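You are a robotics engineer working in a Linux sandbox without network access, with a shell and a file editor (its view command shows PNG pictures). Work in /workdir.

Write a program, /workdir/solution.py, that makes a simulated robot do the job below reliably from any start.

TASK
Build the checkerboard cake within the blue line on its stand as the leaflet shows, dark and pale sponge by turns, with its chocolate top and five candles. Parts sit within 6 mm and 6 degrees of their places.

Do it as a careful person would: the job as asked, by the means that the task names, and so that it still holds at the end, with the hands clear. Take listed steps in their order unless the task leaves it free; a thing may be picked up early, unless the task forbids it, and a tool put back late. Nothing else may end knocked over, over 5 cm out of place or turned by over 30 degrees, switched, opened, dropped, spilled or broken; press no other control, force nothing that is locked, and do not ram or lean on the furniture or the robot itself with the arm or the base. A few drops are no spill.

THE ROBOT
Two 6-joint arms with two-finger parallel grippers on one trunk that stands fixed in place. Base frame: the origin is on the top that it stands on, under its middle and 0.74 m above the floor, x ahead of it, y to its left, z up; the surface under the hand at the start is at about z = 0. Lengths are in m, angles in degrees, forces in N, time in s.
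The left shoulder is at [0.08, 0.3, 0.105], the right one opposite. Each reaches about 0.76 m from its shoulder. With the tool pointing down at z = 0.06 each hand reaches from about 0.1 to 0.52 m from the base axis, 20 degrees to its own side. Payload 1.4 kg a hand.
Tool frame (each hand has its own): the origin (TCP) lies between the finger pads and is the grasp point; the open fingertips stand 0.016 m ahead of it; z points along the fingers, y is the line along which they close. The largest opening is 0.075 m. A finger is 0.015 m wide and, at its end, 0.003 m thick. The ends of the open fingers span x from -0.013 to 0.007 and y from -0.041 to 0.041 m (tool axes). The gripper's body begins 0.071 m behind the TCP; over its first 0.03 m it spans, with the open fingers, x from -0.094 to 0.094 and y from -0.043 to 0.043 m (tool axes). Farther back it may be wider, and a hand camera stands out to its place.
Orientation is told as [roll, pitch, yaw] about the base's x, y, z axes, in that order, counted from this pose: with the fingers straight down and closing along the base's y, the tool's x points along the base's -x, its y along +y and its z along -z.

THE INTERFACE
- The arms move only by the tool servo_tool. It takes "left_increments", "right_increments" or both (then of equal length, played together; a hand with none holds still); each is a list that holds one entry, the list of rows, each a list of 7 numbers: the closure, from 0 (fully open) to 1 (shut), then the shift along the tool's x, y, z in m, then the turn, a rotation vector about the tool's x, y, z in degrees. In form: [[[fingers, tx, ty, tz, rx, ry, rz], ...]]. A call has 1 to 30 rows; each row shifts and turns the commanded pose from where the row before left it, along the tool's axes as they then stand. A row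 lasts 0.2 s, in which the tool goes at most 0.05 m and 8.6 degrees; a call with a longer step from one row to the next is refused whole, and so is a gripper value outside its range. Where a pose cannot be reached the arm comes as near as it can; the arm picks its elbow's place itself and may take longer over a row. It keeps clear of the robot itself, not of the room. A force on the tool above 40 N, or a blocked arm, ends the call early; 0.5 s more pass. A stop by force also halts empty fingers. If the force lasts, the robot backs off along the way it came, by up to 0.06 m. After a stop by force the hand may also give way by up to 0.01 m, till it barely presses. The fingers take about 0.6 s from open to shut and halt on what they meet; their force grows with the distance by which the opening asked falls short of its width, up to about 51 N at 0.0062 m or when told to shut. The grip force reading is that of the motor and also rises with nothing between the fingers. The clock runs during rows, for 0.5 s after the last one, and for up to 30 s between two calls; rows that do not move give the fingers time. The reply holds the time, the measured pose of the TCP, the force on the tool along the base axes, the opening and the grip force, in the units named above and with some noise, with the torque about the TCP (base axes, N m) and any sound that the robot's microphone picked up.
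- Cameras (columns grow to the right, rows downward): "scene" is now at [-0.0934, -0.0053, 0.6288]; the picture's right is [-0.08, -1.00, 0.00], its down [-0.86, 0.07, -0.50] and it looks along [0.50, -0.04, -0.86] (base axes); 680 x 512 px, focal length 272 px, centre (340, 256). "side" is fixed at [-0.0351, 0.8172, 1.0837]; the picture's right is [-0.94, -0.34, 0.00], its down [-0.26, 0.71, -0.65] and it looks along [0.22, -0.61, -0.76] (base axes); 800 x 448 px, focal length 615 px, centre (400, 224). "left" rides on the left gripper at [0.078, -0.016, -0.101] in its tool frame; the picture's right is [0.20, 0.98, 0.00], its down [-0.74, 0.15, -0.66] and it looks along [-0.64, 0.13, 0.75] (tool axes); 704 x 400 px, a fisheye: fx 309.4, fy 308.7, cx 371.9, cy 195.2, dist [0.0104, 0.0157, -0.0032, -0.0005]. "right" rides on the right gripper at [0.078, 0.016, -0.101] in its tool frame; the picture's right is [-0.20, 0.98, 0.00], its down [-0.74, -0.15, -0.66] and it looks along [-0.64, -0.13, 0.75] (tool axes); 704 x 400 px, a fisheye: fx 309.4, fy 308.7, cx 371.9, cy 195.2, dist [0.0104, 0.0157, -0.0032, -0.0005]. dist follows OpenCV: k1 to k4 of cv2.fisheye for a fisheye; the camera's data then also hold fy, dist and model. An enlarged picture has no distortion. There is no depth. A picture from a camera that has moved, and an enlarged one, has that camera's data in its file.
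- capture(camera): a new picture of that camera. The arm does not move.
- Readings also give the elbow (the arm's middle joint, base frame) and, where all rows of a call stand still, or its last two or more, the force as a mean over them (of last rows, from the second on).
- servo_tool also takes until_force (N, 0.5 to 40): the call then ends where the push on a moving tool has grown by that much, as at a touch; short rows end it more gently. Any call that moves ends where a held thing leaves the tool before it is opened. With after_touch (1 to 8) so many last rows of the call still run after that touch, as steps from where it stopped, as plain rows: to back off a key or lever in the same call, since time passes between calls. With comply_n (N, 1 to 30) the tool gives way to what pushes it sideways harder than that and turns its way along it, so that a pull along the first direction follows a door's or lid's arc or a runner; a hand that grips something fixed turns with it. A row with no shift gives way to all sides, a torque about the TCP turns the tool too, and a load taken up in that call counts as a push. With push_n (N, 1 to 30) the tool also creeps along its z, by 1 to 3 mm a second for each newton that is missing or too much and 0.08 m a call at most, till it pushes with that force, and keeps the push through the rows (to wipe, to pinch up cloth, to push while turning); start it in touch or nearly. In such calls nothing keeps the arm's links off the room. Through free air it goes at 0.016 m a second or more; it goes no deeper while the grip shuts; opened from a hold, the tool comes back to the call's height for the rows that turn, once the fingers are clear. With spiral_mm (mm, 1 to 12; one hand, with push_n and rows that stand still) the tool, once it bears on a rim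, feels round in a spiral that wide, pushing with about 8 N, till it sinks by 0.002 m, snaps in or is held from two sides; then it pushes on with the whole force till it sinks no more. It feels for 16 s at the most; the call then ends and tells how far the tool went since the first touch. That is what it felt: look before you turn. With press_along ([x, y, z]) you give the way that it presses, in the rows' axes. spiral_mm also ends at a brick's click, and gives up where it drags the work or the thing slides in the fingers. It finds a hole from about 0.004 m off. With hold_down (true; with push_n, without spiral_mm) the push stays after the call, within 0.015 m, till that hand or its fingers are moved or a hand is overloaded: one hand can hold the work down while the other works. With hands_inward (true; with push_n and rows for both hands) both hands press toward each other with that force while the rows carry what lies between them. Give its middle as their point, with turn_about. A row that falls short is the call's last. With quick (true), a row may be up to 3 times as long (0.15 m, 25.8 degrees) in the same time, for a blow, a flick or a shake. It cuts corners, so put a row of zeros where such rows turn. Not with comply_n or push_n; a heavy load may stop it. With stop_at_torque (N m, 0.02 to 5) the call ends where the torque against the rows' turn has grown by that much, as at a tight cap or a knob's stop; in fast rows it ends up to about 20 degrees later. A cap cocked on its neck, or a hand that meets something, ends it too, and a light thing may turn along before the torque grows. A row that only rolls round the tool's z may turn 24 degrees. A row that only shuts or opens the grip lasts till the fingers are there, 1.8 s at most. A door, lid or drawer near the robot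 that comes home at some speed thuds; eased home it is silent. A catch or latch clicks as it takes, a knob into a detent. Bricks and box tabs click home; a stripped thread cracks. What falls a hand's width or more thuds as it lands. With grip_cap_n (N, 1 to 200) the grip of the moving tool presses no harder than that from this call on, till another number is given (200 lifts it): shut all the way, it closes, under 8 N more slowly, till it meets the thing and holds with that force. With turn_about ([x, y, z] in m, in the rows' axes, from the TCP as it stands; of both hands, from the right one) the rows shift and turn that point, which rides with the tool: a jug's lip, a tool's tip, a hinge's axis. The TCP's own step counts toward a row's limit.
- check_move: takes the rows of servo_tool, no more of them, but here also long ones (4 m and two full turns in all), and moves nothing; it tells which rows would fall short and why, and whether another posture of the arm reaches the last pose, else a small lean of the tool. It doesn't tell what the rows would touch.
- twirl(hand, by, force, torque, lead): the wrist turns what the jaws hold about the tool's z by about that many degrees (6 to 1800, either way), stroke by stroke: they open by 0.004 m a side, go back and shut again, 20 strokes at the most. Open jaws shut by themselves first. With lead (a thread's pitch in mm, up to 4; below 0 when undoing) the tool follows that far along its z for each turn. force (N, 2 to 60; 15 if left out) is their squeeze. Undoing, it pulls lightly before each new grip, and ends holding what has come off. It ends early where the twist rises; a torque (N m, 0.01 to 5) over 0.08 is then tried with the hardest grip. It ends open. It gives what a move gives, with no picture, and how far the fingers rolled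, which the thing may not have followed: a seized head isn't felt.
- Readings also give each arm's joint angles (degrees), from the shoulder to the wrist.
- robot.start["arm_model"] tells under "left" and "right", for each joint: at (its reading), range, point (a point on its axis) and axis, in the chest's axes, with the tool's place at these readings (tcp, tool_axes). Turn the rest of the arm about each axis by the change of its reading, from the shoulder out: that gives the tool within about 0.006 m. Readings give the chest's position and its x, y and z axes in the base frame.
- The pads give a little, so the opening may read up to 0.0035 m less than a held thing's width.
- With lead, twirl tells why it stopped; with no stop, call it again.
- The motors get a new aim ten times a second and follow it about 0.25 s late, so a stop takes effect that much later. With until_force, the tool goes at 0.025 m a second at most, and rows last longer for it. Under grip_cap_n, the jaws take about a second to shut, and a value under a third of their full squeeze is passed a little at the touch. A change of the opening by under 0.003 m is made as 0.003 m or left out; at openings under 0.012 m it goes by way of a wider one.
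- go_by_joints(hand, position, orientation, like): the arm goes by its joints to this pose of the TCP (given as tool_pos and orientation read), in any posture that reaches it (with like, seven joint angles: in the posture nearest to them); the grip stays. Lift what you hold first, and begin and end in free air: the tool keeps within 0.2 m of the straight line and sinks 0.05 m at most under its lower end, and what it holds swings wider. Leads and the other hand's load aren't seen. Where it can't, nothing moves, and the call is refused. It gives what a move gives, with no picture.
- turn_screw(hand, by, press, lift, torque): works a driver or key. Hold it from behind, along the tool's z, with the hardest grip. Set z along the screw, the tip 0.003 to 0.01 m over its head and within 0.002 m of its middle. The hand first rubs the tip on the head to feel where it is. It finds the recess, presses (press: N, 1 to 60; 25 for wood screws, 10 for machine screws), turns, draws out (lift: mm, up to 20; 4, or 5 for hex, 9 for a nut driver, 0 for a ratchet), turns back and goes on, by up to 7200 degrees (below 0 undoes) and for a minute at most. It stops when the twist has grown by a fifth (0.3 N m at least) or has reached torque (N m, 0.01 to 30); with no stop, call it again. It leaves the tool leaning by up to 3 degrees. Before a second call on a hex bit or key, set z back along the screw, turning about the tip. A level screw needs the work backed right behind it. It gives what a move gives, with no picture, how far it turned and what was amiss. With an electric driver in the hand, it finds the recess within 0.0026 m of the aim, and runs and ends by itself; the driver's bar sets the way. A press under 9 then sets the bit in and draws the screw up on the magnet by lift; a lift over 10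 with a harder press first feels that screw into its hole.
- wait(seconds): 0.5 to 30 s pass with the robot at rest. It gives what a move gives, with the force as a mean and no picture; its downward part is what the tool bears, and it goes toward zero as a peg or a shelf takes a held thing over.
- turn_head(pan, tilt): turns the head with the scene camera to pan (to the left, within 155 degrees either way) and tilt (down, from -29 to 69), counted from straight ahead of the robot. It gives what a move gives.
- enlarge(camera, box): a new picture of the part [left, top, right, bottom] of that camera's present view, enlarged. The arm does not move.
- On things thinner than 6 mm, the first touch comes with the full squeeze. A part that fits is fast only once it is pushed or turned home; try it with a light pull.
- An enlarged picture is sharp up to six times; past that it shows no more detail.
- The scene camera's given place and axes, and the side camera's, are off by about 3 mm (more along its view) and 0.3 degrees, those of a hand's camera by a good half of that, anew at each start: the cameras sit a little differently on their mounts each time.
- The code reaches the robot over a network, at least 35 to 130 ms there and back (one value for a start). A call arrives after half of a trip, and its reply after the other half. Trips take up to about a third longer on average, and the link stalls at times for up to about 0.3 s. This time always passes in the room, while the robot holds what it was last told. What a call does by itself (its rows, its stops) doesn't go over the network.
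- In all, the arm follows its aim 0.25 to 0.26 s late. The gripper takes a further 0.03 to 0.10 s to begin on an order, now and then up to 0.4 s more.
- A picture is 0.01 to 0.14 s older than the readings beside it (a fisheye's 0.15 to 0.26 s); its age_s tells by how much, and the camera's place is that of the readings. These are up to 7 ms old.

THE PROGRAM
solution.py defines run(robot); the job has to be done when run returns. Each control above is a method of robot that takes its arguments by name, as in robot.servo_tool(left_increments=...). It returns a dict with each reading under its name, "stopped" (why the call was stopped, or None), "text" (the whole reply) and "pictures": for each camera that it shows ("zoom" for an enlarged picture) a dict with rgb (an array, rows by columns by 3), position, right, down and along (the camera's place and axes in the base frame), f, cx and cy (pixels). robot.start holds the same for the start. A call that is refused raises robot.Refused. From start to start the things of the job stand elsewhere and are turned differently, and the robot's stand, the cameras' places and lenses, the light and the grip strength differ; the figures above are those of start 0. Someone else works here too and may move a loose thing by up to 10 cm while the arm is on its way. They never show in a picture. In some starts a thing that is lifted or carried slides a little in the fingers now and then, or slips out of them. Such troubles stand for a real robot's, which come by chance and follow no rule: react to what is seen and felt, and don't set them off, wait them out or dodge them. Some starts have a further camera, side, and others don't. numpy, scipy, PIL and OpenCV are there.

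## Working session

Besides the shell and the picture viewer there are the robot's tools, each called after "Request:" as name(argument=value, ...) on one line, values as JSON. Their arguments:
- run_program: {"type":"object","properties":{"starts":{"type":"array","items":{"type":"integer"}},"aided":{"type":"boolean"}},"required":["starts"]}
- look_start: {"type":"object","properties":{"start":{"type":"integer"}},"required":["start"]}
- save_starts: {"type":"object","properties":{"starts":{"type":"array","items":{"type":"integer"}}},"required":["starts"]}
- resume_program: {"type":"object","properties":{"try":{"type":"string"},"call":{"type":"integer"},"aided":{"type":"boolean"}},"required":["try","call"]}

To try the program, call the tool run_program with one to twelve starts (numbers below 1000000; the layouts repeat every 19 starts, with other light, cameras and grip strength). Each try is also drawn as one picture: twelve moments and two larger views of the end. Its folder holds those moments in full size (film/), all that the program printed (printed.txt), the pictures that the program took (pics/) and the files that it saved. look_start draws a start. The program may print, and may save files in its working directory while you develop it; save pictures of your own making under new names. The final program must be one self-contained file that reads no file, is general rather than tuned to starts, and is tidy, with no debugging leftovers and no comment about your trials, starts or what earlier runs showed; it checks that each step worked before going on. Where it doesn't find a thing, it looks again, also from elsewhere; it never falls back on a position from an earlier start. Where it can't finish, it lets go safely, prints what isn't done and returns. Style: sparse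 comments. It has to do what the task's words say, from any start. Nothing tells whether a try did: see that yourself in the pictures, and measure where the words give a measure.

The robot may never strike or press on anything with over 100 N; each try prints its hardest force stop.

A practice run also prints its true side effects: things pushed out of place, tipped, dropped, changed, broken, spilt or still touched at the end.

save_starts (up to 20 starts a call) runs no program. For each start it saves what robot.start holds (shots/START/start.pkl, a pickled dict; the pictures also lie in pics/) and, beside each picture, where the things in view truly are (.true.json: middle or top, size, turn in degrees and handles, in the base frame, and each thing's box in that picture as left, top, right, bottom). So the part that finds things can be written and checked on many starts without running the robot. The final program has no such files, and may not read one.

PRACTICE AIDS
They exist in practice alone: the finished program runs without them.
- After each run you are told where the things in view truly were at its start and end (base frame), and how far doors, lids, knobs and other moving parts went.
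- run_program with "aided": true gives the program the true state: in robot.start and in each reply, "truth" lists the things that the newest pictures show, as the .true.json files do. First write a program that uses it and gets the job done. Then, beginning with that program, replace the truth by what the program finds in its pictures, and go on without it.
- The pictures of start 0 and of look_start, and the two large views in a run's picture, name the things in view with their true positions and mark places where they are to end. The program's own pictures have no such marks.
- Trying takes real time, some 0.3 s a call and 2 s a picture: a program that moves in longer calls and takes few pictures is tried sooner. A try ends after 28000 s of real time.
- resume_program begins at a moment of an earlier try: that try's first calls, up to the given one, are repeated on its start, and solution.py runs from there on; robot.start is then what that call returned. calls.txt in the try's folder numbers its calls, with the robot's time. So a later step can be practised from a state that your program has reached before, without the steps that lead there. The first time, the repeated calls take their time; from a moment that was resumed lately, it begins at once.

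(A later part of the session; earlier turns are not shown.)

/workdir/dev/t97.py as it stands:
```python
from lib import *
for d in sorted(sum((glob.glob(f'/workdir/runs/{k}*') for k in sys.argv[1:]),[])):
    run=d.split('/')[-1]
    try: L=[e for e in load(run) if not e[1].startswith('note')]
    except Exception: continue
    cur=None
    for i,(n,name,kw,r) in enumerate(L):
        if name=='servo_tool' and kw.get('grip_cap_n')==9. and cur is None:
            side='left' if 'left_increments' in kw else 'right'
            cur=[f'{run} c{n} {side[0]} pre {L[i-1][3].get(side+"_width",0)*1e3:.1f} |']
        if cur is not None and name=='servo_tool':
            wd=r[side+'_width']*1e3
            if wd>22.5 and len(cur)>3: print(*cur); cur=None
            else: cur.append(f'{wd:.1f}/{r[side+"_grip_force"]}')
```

Request:
run_program(starts=[144,145,146,137,68,67,141,121,136,143,61,64], aided=true)

```text
start 144: the program ran to its end; ended at 121 s after 66 calls; force stops 0; side effects: none; picture: runs/051_start144/film.png
truly, at the start (base frame, m): cake stand middle [0.417, -0.07, 0.034], turned -90.0 degrees; chocolate sponge round middle [0.312, -0.23, 0.027], turned -90.0 degrees; small vanilla sponge ring middle [0.176, -0.435, 0.021], turned 161.0 degrees; large chocolate sponge ring middle [0.454, 0.29, 0.027], turned -90.0 degrees; vanilla sponge round middle [0.381, -0.214, 0.027], turned -26.0 degrees; small chocolate sponge ring middle [0.217, -0.297, 0.027], turned -176.0 degrees; large vanilla sponge ring middle [0.29, 0.29, 0.027], turned -90.0 degrees; chocolate sponge round middle [0.483, -0.259, 0.027], turned 140.0 degrees; small vanilla sponge ring middle [0.292, 0.13, 0.027], turned -90.0 degrees; large chocolate sponge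 ring middle [0.452, 0.125, 0.027], turned -90.0 degrees; chocolate cake top middle [0.442, -0.4, 0.026], turned -90.0 degrees; birthday candle middle [0.244, 0.01, 0.054], turned -90.0 degrees; birthday candle middle [0.244, -0.035, 0.054], turned -90.0 degrees; birthday candle middle [0.244, -0.08, 0.054], turned -90.0 degrees; birthday candle middle [0.244, -0.125, 0.054], turned -90.0 degrees; birthday candle middle [0.244, -0.17, 0.054], turned -90.0 degrees
truly, at the end (base frame, m): cake stand middle [0.417, -0.07, 0.034], turned -90.0 degrees; chocolate sponge round middle [0.312, -0.23, 0.027], turned -90.0 degrees; small vanilla sponge ring middle [0.176, -0.435, 0.021], turned 161.0 degrees; large chocolate sponge ring middle [0.454, 0.29, 0.027], turned -90.0 degrees; vanilla sponge round middle [0.381, -0.214, 0.027], turned -26.0 degrees; small chocolate sponge ring middle [0.217, -0.297, 0.027], turned -176.0 degrees; large vanilla sponge ring middle [0.29, 0.29, 0.027], turned -90.0 degrees; chocolate sponge round middle [0.483, -0.259, 0.027], turned 140.0 degrees; small vanilla sponge ring middle [0.292, 0.13, 0.027], turned -90.0 degrees; large chocolate sponge ring middle [0.418, -0.069, 0.067], turned -124.0 degrees; chocolate cake top middle [0.442, -0.4, 0.026], turned -90.0 degrees; birthday candle middle [0.244, 0.01, 0.054], turned -90.0 degrees; birthday candle middle [0.244, -0.035, 0.054], turned -90.0 degrees; birthday candle middle [0.244, -0.08, 0.054], turned -90.0 degrees; birthday candle middle [0.244, -0.125, 0.054], turned -90.0 degrees; birthday candle middle [0.244, -0.17, 0.054], turned -90.0 degrees
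until

start 145: the program ran to its end; ended at 130 s after 72 calls; force stops 0; side effects: none; picture: runs/051_start145/film.png
truly, at the start (base frame, m): cake stand middle [0.417, -0.07, 0.034], turned -90.0 degrees; chocolate sponge round middle [0.312, -0.23, 0.027], turned -90.0 degrees; small vanilla sponge ring middle [0.191, -0.464, 0.023], turned 146.0 degrees; large chocolate sponge ring middle [0.454, 0.29, 0.027], turned -90.0 degrees; vanilla sponge round middle [0.414, -0.208, 0.027], turned 101.0 degrees; small chocolate sponge ring middle [0.206, -0.309, 0.026], turned 88.0 degrees; large vanilla sponge ring middle [0.29, 0.29, 0.027], turned -90.0 degrees; chocolate sponge round middle [0.487, -0.277, 0.027], turned -2.0 degrees; small vanilla sponge ring middle [0.292, 0.13, 0.027], turned -90.0 degrees; large chocolate sponge ring middle [0.452, 0.125, 0.027], turned -90.0 degrees; chocolate cake top middle [0.442, -0.4, 0.026], turned -90.0 degrees; birthday candle middle [0.244, 0.01, 0.054], turned -90.0 degrees; birthday candle middle [0.244, -0.035, 0.054], turned -90.0 degrees; birthday candle middle [0.244, -0.08, 0.054], turned -90.0 degrees; birthday candle middle [0.244, -0.125, 0.054], turned -90.0 degrees; birthday candle middle [0.244, -0.17, 0.054], turned -90.0 degrees
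truly, at the end (base frame, m): cake stand middle [0.417, -0.07, 0.034], turned -90.0 degrees; chocolate sponge round middle [0.312, -0.23, 0.027], turned -90.0 degrees; small vanilla sponge ring middle [0.191, -0.464, 0.023], turned 146.0 degrees; large chocolate sponge ring middle [0.454, 0.29, 0.027], turned -90.0 degrees; vanilla sponge round middle [0.414, -0.208, 0.027], turned 101.0 degrees; small chocolate sponge ring middle [0.206, -0.309, 0.026], turned 88.0 degrees; large vanilla sponge ring middle [0.29, 0.29, 0.027], turned -90.0 degrees; chocolate sponge round middle [0.487, -0.277, 0.027], turned -2.0 degrees; small vanilla sponge ring middle [0.292, 0.13, 0.027], turned -90.0 degrees; large chocolate sponge ring middle [0.418, -0.069, 0.067], turned -127.0 degrees; chocolate cake top middle [0.442, -0.4, 0.026], turned -90.0 degrees; birthday candle middle [0.244, 0.01, 0.054], turned -90.0 degrees; birthday candle middle [0.244, -0.035, 0.054], turned -90.0 degrees; birthday candle middle [0.244, -0.08, 0.054], turned -90.0 degrees; birthday candle middle [0.244, -0.125, 0.054], turned -90.0 degrees; birthday candle middle [0.244, -0.17, 0.054], turned -90.0 degrees
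until

start 146: the program ran to its end; ended at 96 s after 56 calls; force stops 0; side effects: none; picture: runs/051_start146/film.png
truly, at the start (base frame, m): cake stand middle [0.412, -0.056, 0.034], turned -90.0 degrees; chocolate sponge round middle [0.308, -0.217, 0.027], turned -90.0 degrees; small vanilla sponge ring middle [0.275, -0.442, 0.027], turned -90.0 degrees; large chocolate sponge ring middle [0.447, 0.304, 0.027], turned -90.0 degrees; vanilla sponge round middle [0.393, -0.216, 0.027], turned -90.0 degrees; small chocolate sponge ring middle [0.183, -0.316, 0.022], turned -55.0 degrees; large vanilla sponge ring middle [0.283, 0.303, 0.027], turned -90.0 degrees; chocolate sponge round middle [0.467, -0.214, 0.027], turned 28.0 degrees; small vanilla sponge ring middle [0.286, 0.143, 0.027], turned -90.0 degrees; large chocolate sponge ring middle [0.446, 0.139, 0.027], turned -90.0 degrees; chocolate cake top middle [0.439, -0.386, 0.026], turned -90.0 degrees; birthday candle middle [0.239, 0.023, 0.054], turned -90.0 degrees; birthday candle middle [0.239, -0.022, 0.054], turned -90.0 degrees; birthday candle middle [0.239, -0.067, 0.054], turned -90.0 degrees; birthday candle middle [0.24, -0.112, 0.054], turned -90.0 degrees; birthday candle middle [0.24, -0.157, 0.054], turned -90.0 degrees
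truly, at the end (base frame, m): cake stand middle [0.412, -0.056, 0.034], turned -90.0 degrees; chocolate sponge round middle [0.308, -0.217, 0.027], turned -90.0 degrees; small vanilla sponge ring middle [0.275, -0.442, 0.027], turned -90.0 degrees; large chocolate sponge ring middle [0.412, -0.057, 0.067], turned -137.0 degrees; vanilla sponge round middle [0.393, -0.217, 0.027], turned -90.0 degrees; small chocolate sponge ring middle [0.183, -0.316, 0.022], turned -55.0 degrees; large vanilla sponge ring middle [0.283, 0.303, 0.027], turned -90.0 degrees; chocolate sponge round middle [0.467, -0.214, 0.027], turned 28.0 degrees; small vanilla sponge ring middle [0.286, 0.143, 0.027], turned -90.0 degrees; large chocolate sponge ring middle [0.446, 0.139, 0.027], turned -90.0 degrees; chocolate cake top middle [0.439, -0.386, 0.026], turned -90.0 degrees; birthday candle middle [0.239, 0.023, 0.054], turned -90.0 degrees; birthday candle middle [0.239, -0.022, 0.054], turned -90.0 degrees; birthday candle middle [0.239, -0.067, 0.054], turned -90.0 degrees; birthday candle middle [0.24, -0.112, 0.054], turned -90.0 degrees; birthday candle middle [0.24, -0.157, 0.054], turned -90.0 degrees
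until

start 137: the program ran to its end; ended at 209 s after 114 calls; force stops 0; side effects: none; picture: runs/051_start137/film.png
truly, at the start (base frame, m): cake stand middle [0.417, -0.07, 0.034], turned -90.0 degrees; chocolate sponge round middle [0.312, -0.23, 0.027], turned -90.0 degrees; small vanilla sponge ring middle [0.237, -0.458, 0.027], turned 94.0 degrees; large chocolate sponge ring middle [0.454, 0.29, 0.027], turned -90.0 degrees; vanilla sponge round middle [0.409, -0.287, 0.027], turned 93.0 degrees; small chocolate sponge ring middle [0.203, -0.331, 0.025], turned 67.0 degrees; large vanilla sponge ring middle [0.29, 0.29, 0.027], turned -90.0 degrees; chocolate sponge round middle [0.489, -0.249, 0.027], turned 76.0 degrees; small vanilla sponge ring middle [0.292, 0.13, 0.027], turned -90.0 degrees; large chocolate sponge ring middle [0.452, 0.125, 0.027], turned -90.0 degrees; chocolate cake top middle [0.442, -0.4, 0.026], turned -90.0 degrees; birthday candle middle [0.244, 0.01, 0.054], turned -90.0 degrees; birthday candle middle [0.244, -0.035, 0.054], turned -90.0 degrees; birthday candle middle [0.244, -0.08, 0.054], turned -90.0 degrees; birthday candle middle [0.244, -0.125, 0.054], turned -90.0 degrees; birthday candle middle [0.244, -0.17, 0.054], turned -90.0 degrees
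truly, at the end (base frame, m): cake stand middle [0.417, -0.07, 0.034], turned -90.0 degrees; chocolate sponge round middle [0.312, -0.23, 0.027], turned -90.0 degrees; small vanilla sponge ring middle [0.237, -0.458, 0.027], turned 94.0 degrees; large chocolate sponge ring middle [0.416, -0.071, 0.067], turned -132.0 degrees; vanilla sponge round middle [0.409, -0.287, 0.027], turned 93.0 degrees; small chocolate sponge ring middle [0.203, -0.331, 0.025], turned 67.0 degrees; large vanilla sponge ring middle [0.29, 0.29, 0.027], turned -90.0 degrees; chocolate sponge round middle [0.489, -0.249, 0.027], turned 76.0 degrees; small vanilla sponge ring middle [0.292, 0.13, 0.027], turned -90.0 degrees; large chocolate sponge ring middle [0.452, 0.125, 0.027], turned -90.0 degrees; chocolate cake top middle [0.442, -0.4, 0.026], turned -90.0 degrees; birthday candle middle [0.244, 0.01, 0.054], turned -90.0 degrees; birthday candle middle [0.244, -0.035, 0.054], turned -90.0 degrees; birthday candle middle [0.244, -0.08, 0.054], turned -90.0 degrees; birthday candle middle [0.244, -0.125, 0.054], turned -90.0 degrees; birthday candle middle [0.244, -0.17, 0.054], turned -90.0 degrees
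0 the dark large ring has not stayed in its place
until

start 68: the program ran to its end; ended at 117 s after 66 calls; force stops 0; side effects: none; picture: runs/051_start68/film.png
truly, at the start (base frame, m): cake stand middle [0.417, -0.07, 0.034], turned -90.0 degrees; chocolate sponge round middle [0.312, -0.23, 0.027], turned -90.0 degrees; small vanilla sponge ring middle [0.176, -0.435, 0.021], turned 161.0 degrees; large chocolate sponge ring middle [0.454, 0.29, 0.027], turned -90.0 degrees; vanilla sponge round middle [0.381, -0.214, 0.027], turned -26.0 degrees; small chocolate sponge ring middle [0.217, -0.297, 0.027], turned -176.0 degrees; large vanilla sponge ring middle [0.29, 0.29, 0.027], turned -90.0 degrees; chocolate sponge round middle [0.483, -0.259, 0.027], turned 140.0 degrees; small vanilla sponge ring middle [0.292, 0.13, 0.027], turned -90.0 degrees; large chocolate sponge ring middle [0.452, 0.125, 0.027], turned -90.0 degrees; chocolate cake top middle [0.442, -0.4, 0.026], turned -90.0 degrees; birthday candle middle [0.244, 0.01, 0.054], turned -90.0 degrees; birthday candle middle [0.244, -0.035, 0.054], turned -90.0 degrees; birthday candle middle [0.244, -0.08, 0.054], turned -90.0 degrees; birthday candle middle [0.244, -0.125, 0.054], turned -90.0 degrees; birthday candle middle [0.244, -0.17, 0.054], turned -90.0 degrees
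truly, at the end (base frame, m): cake stand middle [0.417, -0.07, 0.034], turned -90.0 degrees; chocolate sponge round middle [0.312, -0.23, 0.027], turned -90.0 degrees; small vanilla sponge ring middle [0.176, -0.435, 0.021], turned 161.0 degrees; large chocolate sponge ring middle [0.454, 0.29, 0.027], turned -90.0 degrees; vanilla sponge round middle [0.381, -0.214, 0.027], turned -26.0 degrees; small chocolate sponge ring middle [0.217, -0.297, 0.027], turned -176.0 degrees; large vanilla sponge ring middle [0.29, 0.29, 0.027], turned -90.0 degrees; chocolate sponge round middle [0.483, -0.259, 0.027], turned 140.0 degrees; small vanilla sponge ring middle [0.292, 0.13, 0.027], turned -90.0 degrees; large chocolate sponge ring middle [0.417, -0.07, 0.067], turned -125.0 degrees; chocolate cake top middle [0.442, -0.4, 0.026], turned -90.0 degrees; birthday candle middle [0.244, 0.01, 0.054], turned -90.0 degrees; birthday candle middle [0.244, -0.035, 0.054], turned -90.0 degrees; birthday candle middle [0.244, -0.08, 0.054], turned -90.0 degrees; birthday candle middle [0.244, -0.125, 0.054], turned -90.0 degrees; birthday candle middle [0.244, -0.17, 0.054], turned -90.0 degrees
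until

start 67: the program ran to its end; ended at 109 s after 61 calls; force stops 0; side effects: none; picture: runs/051_start67/film.png
truly, at the start (base frame, m): cake stand middle [0.417, -0.07, 0.034], turned -90.0 degrees; chocolate sponge round middle [0.312, -0.23, 0.027], turned -90.0 degrees; small vanilla sponge ring middle [0.277, -0.455, 0.027], turned -90.0 degrees; large chocolate sponge ring middle [0.454, 0.29, 0.027], turned -90.0 degrees; vanilla sponge round middle [0.382, -0.23, 0.027], turned 1.0 degrees; small chocolate sponge ring middle [0.201, -0.332, 0.025], turned 89.0 degrees; large vanilla sponge ring middle [0.29, 0.29, 0.027], turned -90.0 degrees; chocolate sponge round middle [0.479, -0.252, 0.027], turned -166.0 degrees; small vanilla sponge ring middle [0.292, 0.13, 0.027], turned -90.0 degrees; large chocolate sponge ring middle [0.452, 0.125, 0.027], turned -90.0 degrees; chocolate cake top middle [0.442, -0.4, 0.026], turned -90.0 degrees; birthday candle middle [0.244, 0.01, 0.054], turned -90.0 degrees; birthday candle middle [0.244, -0.035, 0.054], turned -90.0 degrees; birthday candle middle [0.244, -0.08, 0.054], turned -90.0 degrees; birthday candle middle [0.244, -0.125, 0.054], turned -90.0 degrees; birthday candle middle [0.244, -0.17, 0.054], turned -90.0 degrees
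truly, at the end (base frame, m): cake stand middle [0.417, -0.07, 0.034], turned -90.0 degrees; chocolate sponge round middle [0.312, -0.23, 0.027], turned -90.0 degrees; small vanilla sponge ring middle [0.277, -0.455, 0.027], turned -90.0 degrees; large chocolate sponge ring middle [0.454, 0.29, 0.027], turned -90.0 degrees; vanilla sponge round middle [0.382, -0.23, 0.027], turned 1.0 degrees; small chocolate sponge ring middle [0.201, -0.332, 0.025], turned 89.0 degrees; large vanilla sponge ring middle [0.29, 0.29, 0.027], turned -90.0 degrees; chocolate sponge round middle [0.479, -0.252, 0.027], turned -166.0 degrees; small vanilla sponge ring middle [0.292, 0.13, 0.027], turned -90.0 degrees; large chocolate sponge ring middle [0.418, -0.069, 0.067], turned -126.0 degrees; chocolate cake top middle [0.442, -0.4, 0.026], turned -90.0 degrees; birthday candle middle [0.244, 0.01, 0.054], turned -90.0 degrees; birthday candle middle [0.244, -0.035, 0.054], turned -90.0 degrees; birthday candle middle [0.244, -0.08, 0.054], turned -90.0 degrees; birthday candle middle [0.244, -0.125, 0.054], turned -90.0 degrees; birthday candle middle [0.244, -0.17, 0.054], turned -90.0 degrees
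until

start 141: the program ran to its end; ended at 148 s after 81 calls; force stops 0; side effects: none; picture: runs/051_start141/film.png
truly, at the start (base frame, m): cake stand middle [0.415, -0.191, 0.034], turned -90.0 degrees; chocolate sponge round middle [0.31, -0.351, 0.027], turned -90.0 degrees; small vanilla sponge ring middle [0.19, -0.579, 0.023], turned -89.0 degrees; large chocolate sponge ring middle [0.452, 0.169, 0.027], turned -90.0 degrees; vanilla sponge round middle [0.389, -0.38, 0.027], turned -60.0 degrees; small chocolate sponge ring middle [0.166, -0.431, 0.02], turned 11.0 degrees; large vanilla sponge ring middle [0.288, 0.169, 0.027], turned -90.0 degrees; chocolate sponge round middle [0.467, -0.329, 0.027], turned -167.0 degrees; small vanilla sponge ring middle [0.29, 0.009, 0.027], turned -90.0 degrees; large chocolate sponge ring middle [0.45, 0.004, 0.027], turned -90.0 degrees; chocolate cake top middle [0.439, -0.521, 0.026], turned -90.0 degrees; birthday candle middle [0.242, -0.111, 0.054], turned -90.0 degrees; birthday candle middle [0.242, -0.156, 0.054], turned -90.0 degrees; birthday candle middle [0.242, -0.201, 0.054], turned -90.0 degrees; birthday candle middle [0.242, -0.246, 0.054], turned -90.0 degrees; birthday candle middle [0.242, -0.291, 0.054], turned -90.0 degrees
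truly, at the end (base frame, m): cake stand middle [0.415, -0.191, 0.034], turned -90.0 degrees; chocolate sponge round middle [0.31, -0.351, 0.027], turned -90.0 degrees; small vanilla sponge ring middle [0.19, -0.579, 0.023], turned -89.0 degrees; large chocolate sponge ring middle [0.452, 0.169, 0.027], turned -90.0 degrees; vanilla sponge round middle [0.389, -0.38, 0.027], turned -60.0 degrees; small chocolate sponge ring middle [0.166, -0.431, 0.02], turned 11.0 degrees; large vanilla sponge ring middle [0.288, 0.169, 0.027], turned -90.0 degrees; chocolate sponge round middle [0.467, -0.329, 0.027], turned -167.0 degrees; small vanilla sponge ring middle [0.29, 0.009, 0.027], turned -90.0 degrees; large chocolate sponge ring middle [0.416, -0.191, 0.067], turned -116.0 degrees; chocolate cake top middle [0.439, -0.521, 0.026], turned -90.0 degrees; birthday candle middle [0.242, -0.111, 0.054], turned -90.0 degrees; birthday candle middle [0.242, -0.156, 0.054], turned -90.0 degrees; birthday candle middle [0.242, -0.201, 0.054], turned -90.0 degrees; birthday candle middle [0.242, -0.246, 0.054], turned -90.0 degrees; birthday candle middle [0.242, -0.291, 0.054], turned -90.0 degrees
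until

start 121: the program ran to its end; ended at 118 s after 63 calls; force stops 0; side effects: none; picture: runs/051_start121/film.png
truly, at the start (base frame, m): cake stand middle [0.417, -0.12, 0.034], turned -90.0 degrees; chocolate sponge round middle [0.312, -0.28, 0.027], turned -90.0 degrees; small vanilla sponge ring middle [0.19, -0.498, 0.023], turned 175.0 degrees; large chocolate sponge ring middle [0.454, 0.24, 0.027], turned -90.0 degrees; vanilla sponge round middle [0.39, -0.287, 0.027], turned 170.0 degrees; small chocolate sponge ring middle [0.19, -0.362, 0.022], turned 140.0 degrees; large vanilla sponge ring middle [0.29, 0.24, 0.027], turned -90.0 degrees; chocolate sponge round middle [0.477, -0.306, 0.027], turned 2.0 degrees; small vanilla sponge ring middle [0.292, 0.08, 0.027], turned -90.0 degrees; large chocolate sponge ring middle [0.452, 0.075, 0.027], turned -90.0 degrees; chocolate cake top middle [0.442, -0.45, 0.026], turned -90.0 degrees; birthday candle middle [0.244, -0.04, 0.054], turned -90.0 degrees; birthday candle middle [0.244, -0.085, 0.054], turned -90.0 degrees; birthday candle middle [0.244, -0.13, 0.054], turned -90.0 degrees; birthday candle middle [0.244, -0.175, 0.054], turned -90.0 degrees; birthday candle middle [0.244, -0.22, 0.054], turned -90.0 degrees
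truly, at the end (base frame, m): cake stand middle [0.417, -0.12, 0.034], turned -90.0 degrees; chocolate sponge round middle [0.312, -0.28, 0.027], turned -90.0 degrees; small vanilla sponge ring middle [0.19, -0.498, 0.023], turned 175.0 degrees; large chocolate sponge ring middle [0.454, 0.24, 0.027], turned -90.0 degrees; vanilla sponge round middle [0.39, -0.287, 0.027], turned 170.0 degrees; small chocolate sponge ring middle [0.189, -0.362, 0.022], turned 140.0 degrees; large vanilla sponge ring middle [0.29, 0.24, 0.027], turned -90.0 degrees; chocolate sponge round middle [0.477, -0.306, 0.027], turned 2.0 degrees; small vanilla sponge ring middle [0.292, 0.08, 0.027], turned -90.0 degrees; large chocolate sponge ring middle [0.416, -0.121, 0.067], turned -102.0 degrees; chocolate cake top middle [0.442, -0.45, 0.026], turned -90.0 degrees; birthday candle middle [0.244, -0.04, 0.054], turned -90.0 degrees; birthday candle middle [0.244, -0.085, 0.054], turned -90.0 degrees; birthday candle middle [0.244, -0.13, 0.054], turned -90.0 degrees; birthday candle middle [0.244, -0.175, 0.054], turned -90.0 degrees; birthday candle middle [0.244, -0.22, 0.054], turned -90.0 degrees
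until

start 136: the program ran to its end; ended at 231 s after 121 calls; force stops 0; side effects: none; picture: runs/051_start136/film.png
truly, at the start (base frame, m): cake stand middle [0.416, -0.058, 0.034], turned -90.0 degrees; chocolate sponge round middle [0.311, -0.218, 0.027], turned -90.0 degrees; small vanilla sponge ring middle [0.223, -0.454, 0.027], turned -40.0 degrees; large chocolate sponge ring middle [0.453, 0.302, 0.027], turned -90.0 degrees; vanilla sponge round middle [0.373, -0.254, 0.027], turned 6.0 degrees; small chocolate sponge ring middle [0.276, -0.323, 0.027], turned -90.0 degrees; large vanilla sponge ring middle [0.289, 0.302, 0.027], turned -90.0 degrees; chocolate sponge round middle [0.484, -0.262, 0.027], turned -132.0 degrees; small vanilla sponge ring middle [0.291, 0.142, 0.027], turned -90.0 degrees; large chocolate sponge ring middle [0.451, 0.137, 0.027], turned -90.0 degrees; chocolate cake top middle [0.441, -0.388, 0.026], turned -90.0 degrees; birthday candle middle [0.243, 0.022, 0.054], turned -90.0 degrees; birthday candle middle [0.243, -0.023, 0.054], turned -90.0 degrees; birthday candle middle [0.243, -0.068, 0.054], turned -90.0 degrees; birthday candle middle [0.243, -0.113, 0.054], turned -90.0 degrees; birthday candle middle [0.243, -0.158, 0.054], turned -90.0 degrees
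truly, at the end (base frame, m): cake stand middle [0.416, -0.058, 0.034], turned -90.0 degrees; chocolate sponge round middle [0.311, -0.218, 0.027], turned -90.0 degrees; small vanilla sponge ring middle [0.223, -0.454, 0.027], turned -40.0 degrees; large chocolate sponge ring middle [0.416, -0.059, 0.067], turned -122.0 degrees; vanilla sponge round middle [0.373, -0.254, 0.027], turned 6.0 degrees; small chocolate sponge ring middle [0.276, -0.323, 0.027], turned -90.0 degrees; large vanilla sponge ring middle [0.289, 0.302, 0.027], turned -90.0 degrees; chocolate sponge round middle [0.484, -0.262, 0.027], turned -132.0 degrees; small vanilla sponge ring middle [0.291, 0.142, 0.027], turned -90.0 degrees; large chocolate sponge ring middle [0.451, 0.137, 0.027], turned -90.0 degrees; chocolate cake top middle [0.441, -0.388, 0.026], turned -90.0 degrees; birthday candle middle [0.243, 0.022, 0.054], turned -90.0 degrees; birthday candle middle [0.243, -0.023, 0.054], turned -90.0 degrees; birthday candle middle [0.243, -0.068, 0.054], turned -90.0 degrees; birthday candle middle [0.243, -0.113, 0.054], turned -90.0 degrees; birthday candle middle [0.243, -0.158, 0.054], turned -90.0 degrees
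0 the dark large ring has not stayed in its place
until

start 143: the program ran to its end; ended at 103 s after 58 calls; force stops 0; side effects: none; picture: runs/051_start143/film.png
truly, at the start (base frame, m): cake stand middle [0.417, -0.07, 0.034], turned -90.0 degrees; chocolate sponge round middle [0.312, -0.23, 0.027], turned -90.0 degrees; small vanilla sponge ring middle [0.277, -0.455, 0.027], turned -90.0 degrees; large chocolate sponge ring middle [0.454, 0.29, 0.027], turned -90.0 degrees; vanilla sponge round middle [0.382, -0.23, 0.027], turned 1.0 degrees; small chocolate sponge ring middle [0.201, -0.332, 0.025], turned 89.0 degrees; large vanilla sponge ring middle [0.29, 0.29, 0.027], turned -90.0 degrees; chocolate sponge round middle [0.479, -0.252, 0.027], turned -166.0 degrees; small vanilla sponge ring middle [0.292, 0.13, 0.027], turned -90.0 degrees; large chocolate sponge ring middle [0.452, 0.125, 0.027], turned -90.0 degrees; chocolate cake top middle [0.442, -0.4, 0.026], turned -90.0 degrees; birthday candle middle [0.244, 0.01, 0.054], turned -90.0 degrees; birthday candle middle [0.244, -0.035, 0.054], turned -90.0 degrees; birthday candle middle [0.244, -0.08, 0.054], turned -90.0 degrees; birthday candle middle [0.244, -0.125, 0.054], turned -90.0 degrees; birthday candle middle [0.244, -0.17, 0.054], turned -90.0 degrees
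truly, at the end (base frame, m): cake stand middle [0.417, -0.07, 0.034], turned -90.0 degrees; chocolate sponge round middle [0.312, -0.23, 0.027], turned -90.0 degrees; small vanilla sponge ring middle [0.277, -0.455, 0.027], turned -90.0 degrees; large chocolate sponge ring middle [0.416, -0.07, 0.067], turned -137.0 degrees; vanilla sponge round middle [0.382, -0.23, 0.027], turned 1.0 degrees; small chocolate sponge ring middle [0.201, -0.332, 0.025], turned 89.0 degrees; large vanilla sponge ring middle [0.29, 0.29, 0.027], turned -90.0 degrees; chocolate sponge round middle [0.479, -0.252, 0.027], turned -166.0 degrees; small vanilla sponge ring middle [0.292, 0.13, 0.027], turned -90.0 degrees; large chocolate sponge ring middle [0.452, 0.125, 0.027], turned -90.0 degrees; chocolate cake top middle [0.442, -0.4, 0.026], turned -90.0 degrees; birthday candle middle [0.244, 0.01, 0.054], turned -90.0 degrees; birthday candle middle [0.244, -0.035, 0.054], turned -90.0 degrees; birthday candle middle [0.244, -0.08, 0.054], turned -90.0 degrees; birthday candle middle [0.244, -0.125, 0.054], turned -90.0 degrees; birthday candle middle [0.244, -0.17, 0.054], turned -90.0 degrees
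until

start 61: the program ran to its end; ended at 124 s after 66 calls; force stops 0; side effects: none; picture: runs/051_start61/film.png
truly, at the start (base frame, m): cake stand middle [0.417, -0.07, 0.034], turned -90.0 degrees; chocolate sponge round middle [0.312, -0.23, 0.027], turned -90.0 degrees; small vanilla sponge ring middle [0.237, -0.458, 0.027], turned 94.0 degrees; large chocolate sponge ring middle [0.454, 0.29, 0.027], turned -90.0 degrees; vanilla sponge round middle [0.409, -0.287, 0.027], turned 93.0 degrees; small chocolate sponge ring middle [0.203, -0.331, 0.025], turned 67.0 degrees; large vanilla sponge ring middle [0.29, 0.29, 0.027], turned -90.0 degrees; chocolate sponge round middle [0.489, -0.249, 0.027], turned 76.0 degrees; small vanilla sponge ring middle [0.292, 0.13, 0.027], turned -90.0 degrees; large chocolate sponge ring middle [0.452, 0.125, 0.027], turned -90.0 degrees; chocolate cake top middle [0.442, -0.4, 0.026], turned -90.0 degrees; birthday candle middle [0.244, 0.01, 0.054], turned -90.0 degrees; birthday candle middle [0.244, -0.035, 0.054], turned -90.0 degrees; birthday candle middle [0.244, -0.08, 0.054], turned -90.0 degrees; birthday candle middle [0.244, -0.125, 0.054], turned -90.0 degrees; birthday candle middle [0.244, -0.17, 0.054], turned -90.0 degrees
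truly, at the end (base frame, m): cake stand middle [0.417, -0.07, 0.034], turned -90.0 degrees; chocolate sponge round middle [0.312, -0.23, 0.027], turned -90.0 degrees; small vanilla sponge ring middle [0.237, -0.458, 0.027], turned 94.0 degrees; large chocolate sponge ring middle [0.417, -0.069, 0.067], turned -125.0 degrees; vanilla sponge round middle [0.409, -0.287, 0.027], turned 93.0 degrees; small chocolate sponge ring middle [0.203, -0.331, 0.025], turned 67.0 degrees; large vanilla sponge ring middle [0.29, 0.29, 0.027], turned -90.0 degrees; chocolate sponge round middle [0.489, -0.249, 0.027], turned 76.0 degrees; small vanilla sponge ring middle [0.292, 0.13, 0.027], turned -90.0 degrees; large chocolate sponge ring middle [0.452, 0.125, 0.027], turned -90.0 degrees; chocolate cake top middle [0.442, -0.4, 0.026], turned -90.0 degrees; birthday candle middle [0.244, 0.01, 0.054], turned -90.0 degrees; birthday candle middle [0.244, -0.035, 0.054], turned -90.0 degrees; birthday candle middle [0.244, -0.08, 0.054], turned -90.0 degrees; birthday candle middle [0.244, -0.125, 0.054], turned -90.0 degrees; birthday candle middle [0.244, -0.17, 0.054], turned -90.0 degrees
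until

start 64: the program ran to its end; ended at 116 s after 60 calls; force stops 0; side effects: none; picture: runs/051_start64/film.png
truly, at the start (base frame, m): cake stand middle [0.417, -0.12, 0.034], turned -90.0 degrees; chocolate sponge round middle [0.312, -0.28, 0.027], turned -90.0 degrees; small vanilla sponge ring middle [0.19, -0.498, 0.023], turned 175.0 degrees; large chocolate sponge ring middle [0.454, 0.24, 0.027], turned -90.0 degrees; vanilla sponge round middle [0.39, -0.287, 0.027], turned 170.0 degrees; small chocolate sponge ring middle [0.19, -0.362, 0.022], turned 140.0 degrees; large vanilla sponge ring middle [0.29, 0.24, 0.027], turned -90.0 degrees; chocolate sponge round middle [0.477, -0.306, 0.027], turned 2.0 degrees; small vanilla sponge ring middle [0.292, 0.08, 0.027], turned -90.0 degrees; large chocolate sponge ring middle [0.452, 0.075, 0.027], turned -90.0 degrees; chocolate cake top middle [0.442, -0.45, 0.026], turned -90.0 degrees; birthday candle middle [0.244, -0.04, 0.054], turned -90.0 degrees; birthday candle middle [0.244, -0.085, 0.054], turned -90.0 degrees; birthday candle middle [0.244, -0.13, 0.054], turned -90.0 degrees; birthday candle middle [0.244, -0.175, 0.054], turned -90.0 degrees; birthday candle middle [0.244, -0.22, 0.054], turned -90.0 degrees
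truly, at the end (base frame, m): cake stand middle [0.417, -0.12, 0.034], turned -90.0 degrees; chocolate sponge round middle [0.312, -0.28, 0.027], turned -90.0 degrees; small vanilla sponge ring middle [0.19, -0.498, 0.023], turned 175.0 degrees; large chocolate sponge ring middle [0.454, 0.24, 0.027], turned -90.0 degrees; vanilla sponge round middle [0.39, -0.287, 0.027], turned 170.0 degrees; small chocolate sponge ring middle [0.189, -0.362, 0.022], turned 140.0 degrees; large vanilla sponge ring middle [0.29, 0.24, 0.027], turned -90.0 degrees; chocolate sponge round middle [0.477, -0.306, 0.027], turned 2.0 degrees; small vanilla sponge ring middle [0.292, 0.08, 0.027], turned -90.0 degrees; large chocolate sponge ring middle [0.418, -0.12, 0.067], turned -103.0 degrees; chocolate cake top middle [0.442, -0.45, 0.026], turned -90.0 degrees; birthday candle middle [0.244, -0.04, 0.054], turned -90.0 degrees; birthday candle middle [0.244, -0.085, 0.054], turned -90.0 degrees; birthday candle middle [0.244, -0.13, 0.054], turned -90.0 degrees; birthday candle middle [0.244, -0.175, 0.054], turned -90.0 degrees; birthday candle middle [0.244, -0.22, 0.054], turned -90.0 degrees
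until
```

```bash
cd /workdir/dev; python3 t97.py 051 | cut -c1-200; python3 t96.py 051; cd ..; for r in runs/051*; do echo -n "$(basename $r): "; sed -E 's/ +/ /g; s/\[ /[/g; s/ \]/]/g' $r/notes.txt | awk '/ seat /{ if (match($0,/\[[^]]*\]/)) printf "seat %s q%s ", substr($0,RSTART,RLENGTH), $4 } / slid /{printf "slid %s %s ", $4,$5} /TROUBLE/{printf "T "}'; echo; done
```

```text
051_start121 c42 r pre 0.0 | 21.5/10.0 20.5/4.8 20.5/5.1 20.5/5.0 20.5/4.9 20.5/4.5 20.5/5.1 20.5/4.8 20.5/4.9 20.5/4.7
051_start136 c44 l pre 0.0 | 20.7/7.3 19.2/6.4 19.2/6.5 19.2/6.2 19.2/5.7 19.2/5.8 19.2/5.7 19.2/6.2 19.2/5.2 19.2/5.9 19.2/5.8 19.2/6.0 19.2/5.6
051_start136 c97 l pre 0.0 | 20.7/6.7 19.8/7.0 19.5/6.3 19.5/6.1 19.5/6.2 19.5/5.7 19.5/6.4 19.5/6.5 19.5/5.9 19.5/5.8 19.5/6.0 19.5/6.2 19.5/6.0
051_start137 c44 l pre 0.0 | 21.3/8.4 20.5/5.3 20.3/4.1 20.3/3.8 20.3/3.7 20.3/4.0 20.3/3.5 20.3/3.6 20.3/4.0 20.3/4.1 20.3/3.5 20.3/3.4
051_start137 c95 l pre 0.0 | 21.1/8.4 20.3/4.9 20.3/4.1 20.3/4.9 20.3/4.4 20.3/3.8 20.3/4.9 20.3/4.1 20.3/4.3
051_start141 c41 r pre 0.0 | 21.1/4.5 20.3/5.4 20.1/5.2 19.9/5.3 20.1/4.8 19.9/4.8 19.9/4.9 19.9/4.4 19.9/4.5 19.9/4.3 19.9/5.2 19.9/4.4 19.9/4.2 19.9/5.7 19.9/4.7 19.9/4.3 19.9/4.8 19.9/4.5 19.9/5.0 
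051_start143 c37 l pre 0.0 | 21.2/5.6 19.4/4.5 18.6/6.8 18.6/6.9 18.6/6.2 18.6/6.4 18.6/6.6 18.6/6.1 18.6/6.0 18.6/5.7 18.6/6.4
051_start144 c42 l pre 0.0 | 20.9/9.8 20.2/4.3 20.2/4.4 20.2/3.6 20.2/4.6 20.2/3.5 20.2/3.5 20.2/3.6 20.2/3.9 20.2/4.0 20.2/3.6 20.2/3.7
051_start145 c41 l pre 0.0 | 21.0/5.6 19.7/5.4 19.4/4.4 19.4/4.1 19.4/4.5 19.4/4.5 19.4/4.2 19.4/4.2 19.4/4.6 19.4/4.2 19.4/4.3 19.4/4.6 19.4/4.0 19.4/4.6 19.4/4.0 19.4/3.9 19.4/4.4
051_start146 c37 l pre 0.0 | 20.3/9.2 19.5/5.3 19.2/4.5 19.2/4.9 19.2/4.2 19.2/4.3 19.2/4.2 19.2/4.4 19.2/4.4
051_start61 c44 l pre 0.0 | 20.0/6.1 19.0/6.4 19.0/6.6 18.9/6.1 18.9/5.5 18.9/5.3 18.9/5.7 18.9/5.3 18.9/6.0 18.9/6.0 18.9/5.4
051_start64 c41 r pre 0.0 | 21.2/5.2 20.2/5.8 20.2/6.1 20.2/5.6 20.2/5.6 20.2/5.0 20.2/5.5 20.2/5.7 20.2/5.3
051_start67 c37 l pre 0.0 | 20.4/5.4 19.7/7.1 19.2/5.0 19.2/5.1 19.2/4.8 19.2/5.1 19.2/5.0 19.2/5.2 19.2/5.3 19.2/5.3 19.2/4.6 19.2/5.1 19.2/4.8
051_start68 c41 l pre 0.0 | 21.0/5.6 19.4/5.5 19.4/4.8 19.3/4.6 19.4/4.0 19.3/4.6 19.3/4.8 19.3/4.4 19.4/4.4 19.3/4.8 19.4/4.8 19.3/5.1 19.4/4.6
051_start121 c63 r dark z54 q 0.97->0.98 squash 1.005 +-0.006 wmin 20.5 wlast 20.5 Fmax 10.0 Flast 4.7 held 27s since 5s
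051_start136 c68 l dark z56 q 0.96->0.96 squash 1.002 +-0.005 wmin 19.2 wlast 19.2 Fmax 7.3 Flast 5.6 held 37s since 5s
051_start136 c121 l dark z56 q 0.97->0.97 squash 0.994 +-0.004 wmin 19.5 wlast 19.5 Fmax 7.0 Flast 6.0 held 34s since 6s
051_start137 c67 l dark z55 q 0.98->0.97 squash 1.005 +-0.005 wmin 20.3 wlast 20.3 Fmax 8.4 Flast 3.4 held 35s since 5s
051_start137 c114 l dark z55 q 0.95->0.95 squash 1.005 +-0.004 wmin 20.3 wlast 20.3 Fmax 8.4 Flast 4.3 held 22s since 5s
051_start141 c81 r dark z53 q 0.97->0.97 squash 1.003 +-0.005 wmin 19.9 wlast 19.9 Fmax 5.7 Flast 4.7 held 58s since 5s
051_start143 c58 l dark z57 q 0.97->0.97 squash 1.003 +-0.004 wmin 18.6 wlast 18.6 Fmax 6.9 Flast 6.4 held 32s since 5s
051_start144 c66 l dark z57 q 0.98->0.98 squash 1.000 +-0.006 wmin 20.2 wlast 20.2 Fmax 9.8 Flast 3.7 held 32s since 6s
051_start145 c72 l dark z57 q 0.98->0.97 squash 1.001 +-0.006 wmin 19.4 wlast 19.4 Fmax 5.6 Flast 4.4 held 45s since 6s
051_start146 c56 l dark z57 q 0.98->0.98 squash 1.000 +-0.004 wmin 19.2 wlast 19.2 Fmax 9.2 Flast 4.4 held 26s since 5s
051_start61 c66 l dark z55 q 0.98->0.98 squash 1.001 +-0.005 wmin 18.9 wlast 18.9 Fmax 6.6 Flast 5.4 held 34s since 6s
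051_start64 c60 r dark z54 q 0.97->0.97 squash 1.003 +-0.005 wmin 20.2 wlast 20.2 Fmax 6.1 Flast 5.3 held 25s since 6s
051_start67 c61 l dark z56 q 0.96->0.96 squash 0.999 +-0.006 wmin 19.2 wlast 19.2 Fmax 7.1 Flast 4.8 held 36s since 6s
051_start68 c66 l dark z57 q 0.97->0.97 squash 0.998 +-0.006 wmin 19.3 wlast 19.4 Fmax 5.6 Flast 4.6 held 33s since 6s
051_start121: seat [0. 0. 0.] q0.0 slid -1.24 0.47 seat [-1.1 -1.6 -0.] q0.97 
051_start136: seat [-0. -0. -0.] q0.0 slid -1.72 0.87 seat [-2.6 -1.2 0.6] q0.96 T seat [-2.4 -0.9 0.1] q0.96 slid -0.26 0.06 seat [1.4 -1.3 -0.8] q0.97 
051_start137: seat [-0. -0. -0.] q0.0 slid -1.51 1.32 seat [-1.6 -1.8 0.6] q0.98 T seat [-2.7 -1.6 1.4] q0.96 slid -0.99 1.15 seat [-0.6 -1.3 0.4] q0.95 
051_start141: seat [0. 0. 0.] q0.0 slid -0.53 0.82 seat [1.3 -0.9 0.3] q0.97 
051_start143: seat [0. 0. 0.] q0.0 slid -1.73 1.26 seat [-0.9 0.2 0.5] q0.97 
051_start144: seat [0. 0. 0.] q0.0 slid -0.57 0.18 seat [0.5 1.9 0.6] q0.98 
051_start145: seat [0. 0. 0.] q0.0 slid -0.65 -0.24 seat [0.5 0.8 0.4] q0.98 
051_start146: seat [-0. 0. 0.] q0.0 slid -1.14 0.73 seat [-0.9 -0.7 0.4] q0.98 
051_start61: seat [0. 0. 0.] q0.0 slid -1.48 0.97 seat [-0.5 0.6 0.6] q0.98 
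051_start64: seat [0. 0. 0.] q0.0 slid -0.86 -0.04 seat [0.9 0.3 0.1] q0.97 
051_start67: seat [0. 0. 0.] q0.0 slid -0.47 0.16 seat [1. 1.1 0.7] q0.96 
051_start68: seat [0. 0. 0.] q0.0 slid -0.16 -0.28 seat [-0.5 0.2 0.4] q0.97 
```

```bash
cd /workdir; for r in runs/050*; do echo "$(basename $r): $(tr '\n' ';' < $r/printed.txt | cut -c1-400)"; done; for r in 142 145 143; do n=$(grep -n TROUBLE runs/050_start$r/notes.txt | head -1 | cut -d: -f1); echo == $r; sed -n "$((n-14)),${n}p" runs/050_start$r/notes.txt | sed -E 's/ +/ /g; s/\[ /[/g; s/ \]/]/g' | cut -c1-170; done
```

```text
050_start121: 6 the dark large ring has not stayed in its place;7 the pale small ring does not go down into its place;9 the dark top has not stayed in its place;finished [1.2, 1.1, 1.2, 0.9, 3.7, 3.7, 2.4, 2.1, 1.9, 1.0];
050_start136: 3 the pale large ring has not stayed in its place;finished [0.8, 1.5, 1.6, 2.1, 2.3, 2.2, 1.4, 2.2, 2.3, 1.2];
050_start137: 0 the dark large ring has not stayed in its place;3 the pale large ring is not where it was;finished [1.6, 2.2, 2.3, 0.7, 1.2, 1.3, 1.4, 0.5, 0.5, 1.1];
050_start140: finished [1.3, 0.4, 0.4, 0.2, 3.0, 3.0, 0.7, 1.5, 1.6, 1.2];
050_start141: 3 the pale large ring has not stayed in its place;4 the dark small ring does not go down into its place;4 the dark small ring does not go down into its place;4 the dark small ring does not go down into its place;4 the dark small ring does not go down into its place;4 the right hand cannot reach its goal;6 the dark large ring has not stayed in its place;6 the dark large ring has not stayed in its p
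050_start142: 5 the right hand cannot reach its goal;finished [0.0, 0.6, 0.6, 1.5, 1.7, 1.7, 0.5, 1.4, 1.4, 1.0];
050_start143: 4 the right arm was stopped: out of reach;finished [1.7, 0.6, 0.5, 1.6, 1.7, 1.7, 1.9, 0.6, 0.6, 0.4];
050_start144: 1 the pale small ring does not go down into its place;2 the dark round has slid in the fingers;3 the pale large ring has not stayed in its place;8 the dark round is not where it was;finished [1.9, 1.1, 1.2, 0.8, 1.8, 1.8, 0.3, 1.3, 1.2, 1.0];
050_start145: 5 the right hand cannot reach its goal;finished [1.4, 1.3, 1.3, 1.5, 3.2, 3.1, 1.3, 2.2, 2.3, 1.9];
050_start146: 9 the dark top has not stayed in its place;finished [0.4, 0.4, 0.5, 0.6, 2.9, 2.9, 1.3, 1.2, 1.2, 1.4];
050_start147: finished [1.3, 2.4, 2.4, 1.9, 0.6, 0.6, 0.9, 2.1, 2.2, 1.1];
050_start154: finished [0.5, 1.9, 1.9, 1.6, 1.4, 1.5, 0.7, 1.2, 1.2, 0.7];
== 142
c216 p84 held 0.82 51.84 [0. 0. -0.] [0.7 0.4] [0.4 0.2 0.5] 40.6 0.88 | true [419. -120. 122.] t0 miss [-0.8 6.7 1.6]
c216 p84 cake 0.88 94.2 [-0.1 -0. -0.1] [0.5 0.2] [0.2 0.1 0.2] | true [417. -120. 34.] t0 miss [-0.3 7.2 1.]
c216 p84 last 0.67 35.48 [0. -0. 0.] rel [-0.8 -1.7 26.] -0.0 [0.3 0.2 0.] | true [417. -121. 93.] t0 miss [-0.6 6.7 1.]
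c216 p84 error [-0.4 0.1 -0.6] 0.31 | true rel [2. 1. 29.] t0
c217 p84 eased [-2.1 -1.6 0.8] [-0.1 -0.2 0.1 0.5 0.1 0.]
c218 p85 held 0.16 6.0 [0.1 -0.1 0.2] [0.2 0.4] [0.5 0.3 0.5] 40.6 0.88 | true [418. -122. 110.] t12 miss [-1.6 6.7 0.6]
c218 p85 cake 0.86 110.41 [0.4 0.3 -0.] [0.4 0.2] [0.2 0.1 0.1] | true [417. -120. 34.] t0 miss [0.2 7.5 1.]
c218 p85 last 0.61 41.23 [0.5 0.3 -0.] rel [-0.3 -1.4 26.] -0.0 [0.2 0.2 0.] | true [418. -121. 93.] t0 miss [-0.7 7.3 1.]
c218 p85 down [-2.8 -2.4 1.4] 0.38 16.0 | true rel [0. -1. 17.] t12
c220 p86 slid? 0.76 69.59 [(np.float64(0.81), 74), (np.float64(0.78), 72), (np.float64(0.81), 74), (np.float64(0.42), 36), (np.float64(0.81), 74), (np.float64(0.24), 14),
c220 p86 held 0.81 74.91 [-3.8 -0. 0.4] [-9.4 -6.4] [0.5 0.2 0.4] 40.6 0.88 | true [420. -120. 129.] t13 miss [-0.3 6.8 1.6]
c220 p86 cake 0.91 93.0 [-0.6 -0.1 -0.3] [0.4 0.2] [0.2 0.1 0.2] | true [417. -120. 34.] t0 miss [-0.4 7.4 0.7]
c220 p86 last 0.43 28.22 [0.7 0.8 -0.] rel [0.4 -0.5 26.] -0.0 [0.3 0.3 0.] | true [418. -121. 93.] t0 miss [-0.6 8. 0.7]
c220 p86 error [2.5 0.4 6.9] 11.83 | true rel [2. 1. 36.] t13
c220 p86 TROUBLE the right hand cannot reach its goal
== 145
c262 p99 held 0.14 6.46 [-0.3 -0.1 -0.] [1. 0.4] [0.4 0.5 0.6] 40.8 0.88 | true [420. -69. 111.] t13 miss [-5.8 0.2 1.5]
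c262 p99 cake 0.8 107.86 [0.5 0.2 0.1] [0.7 0.2] [0.2 0.1 0.1] | true [417. -70. 34.] t0 miss [-5.5 1.1 1.]
c262 p99 last 0.5 22.84 [0.2 0.4 -0.] rel [2.1 -0.1 26.] -0.0 [0.3 0.3 0.] | true [420. -69. 93.] t0 miss [-5.7 0.2 0.9]
c262 p99 down [-1.4 -0.5 2.4] 0.33 16.07 | true rel [0. 0. 18.] t13
c263 p99 eased [-2.1 -1.6 -0.6] [-0. -0.1 0.2 0.4 -0.1 0.1]
c264 p100 held 0.21 7.0 [-0.1 0.2 -0.1] [0.9 0.6] [0.4 0.5 0.4] 40.8 0.88 | true [420. -71. 108.] t14 miss [-5.8 1.1 0.7]
c264 p100 cake 0.79 112.45 [0.4 0.1 -0.1] [0.8 0.2] [0.1 0.1 0.1] | true [417. -70. 34.] t0 miss [-5.2 1.2 0.9]
c264 p100 last 0.41 28.09 [0.9 1.4 -0.] rel [3. 1.3 26.] -0.0 [0.2 0.2 0.] | true [420. -69. 93.] t0 miss [-4.4 1.7 0.8]
c264 p100 down [-2.6 -3.1 -1.4] 0.44 16.3 | true rel [0. -2. 15.] t14
c266 p101 slid? 0.62 56.0 [(np.float64(0.85), 75), (np.float64(0.85), 74), (np.float64(0.85), 75), (np.float64(0.72), 63), (np.float64(0.85), 75), (np.float64(0.76), 67),
c266 p101 held 0.85 75.53 [-3.2 -0.2 0.9] [-7.3 -9.4] [0.3 0.3 0.5] 40.8 0.89 | true [422. -69. 128.] t13 miss [-5.2 0.5 0.7]
c266 p101 cake 0.81 86.82 [-0.6 -0.4 -0.] [0.6 0.3] [0.2 0.2 0.2] | true [417. -70. 34.] t0 miss [-5.7 0.8 0.9]
c266 p101 last 0.42 26.63 [-0.3 -0.1 0.] rel [2.7 1.2 26.] -0.0 [0.3 0.3 0.] | true [420. -69. 93.] t0 miss [-5.4 1.3 0.8]
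c266 p101 error [2.6 0.8 4.2] 12.6 | true rel [2. 0. 35.] t13
c266 p101 TROUBLE the right hand cannot reach its goal
== 143
c148 p63 held 0.95 97.0 [0.1 -0.1 -0.2] [-0.2 0.3] [0.4 0.2 0.3] 18.8 0.83 | true [418. -70. 99.] t0 miss [-3.1 -1.2 4.3]
c148 p63 cake 0.94 95.0 [-0. -0.5 -0.1] [-0.2 0.4] [0.1 0.1 0.5] | true [417. -70. 34.] t0 miss [-2.3 -1.9 3.7]
c148 p63 error [-0.2 0.8 -0.5] 0.17 | true rel [1. 0. 6.] t0
c149 p63 eased [-0.4 -0.3 0.9] [-0.1 -0.2 0.1 -0.1 0. 0.2]
c150 p64 held 0.94 87.31 [0.3 0.2 0.] [0.1 0.8] [0.4 0.2 0.3] 18.8 0.84 | true [418. -72. 94.] t0 miss [-3. -0.2 3.3]
c150 p64 cake 0.95 97.81 [-0. 0.1 -0.4] [-0.1 0.5] [0.1 0.1 0.5] | true [417. -70. 34.] t0 miss [-2.4 -1.8 3.4]
c150 p64 down [-0.2 -0.3 1.9] 0.37 -1.0 | true rel [1. -2. 1.] t0
c155 p65 cake 0.85 100.81 [1.1 2.8 -2.2] [0.1 0.1] [0.2 0.2 1.] | true [417. -70. 34.] t0 miss [-1.3 1.1 1.1]
c155 p65 seat 0.94 116.94 [0.4 -1.2 0.7] 0.58 [100.] | true [418. -72. 93.] t0 miss [-1.8 2.1 1.9]
c155 p65 [493s cpu 22] PLAN dark small ring right 5.54 lean 12.0 None
c159 p66 stand 0.91 125.81 [416.6 -66.2 50.6] | true [417. -70. 34.] t0 miss [-0.5 3.9 -3.4]
c160 p67 locate dark small ring 0.88 147.1 [-5. -1.6 2.9] [-13.2 -0.] [0.1 0.1 0.2] | true [201. -332. 25.] t15 miss [-5. 3. 2.3]
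c161 p67 off [0.1 -0.8 1.7] [-0.6 0.2 -0.4 0.2 0.4 0.7] [0.1 -0. 0.3 -0. 0. -0.2]
c162 p68 locate dark small ring 0.88 133.2 [0.9 -0.5 0.1] [-13.3 -0.1] [0.1 0.1 0.2] | true [201. -332. 25.] t15 miss [-4.1 2.4 2.3]
c163 p68 TROUBLE the right arm was stopped: out of reach
```

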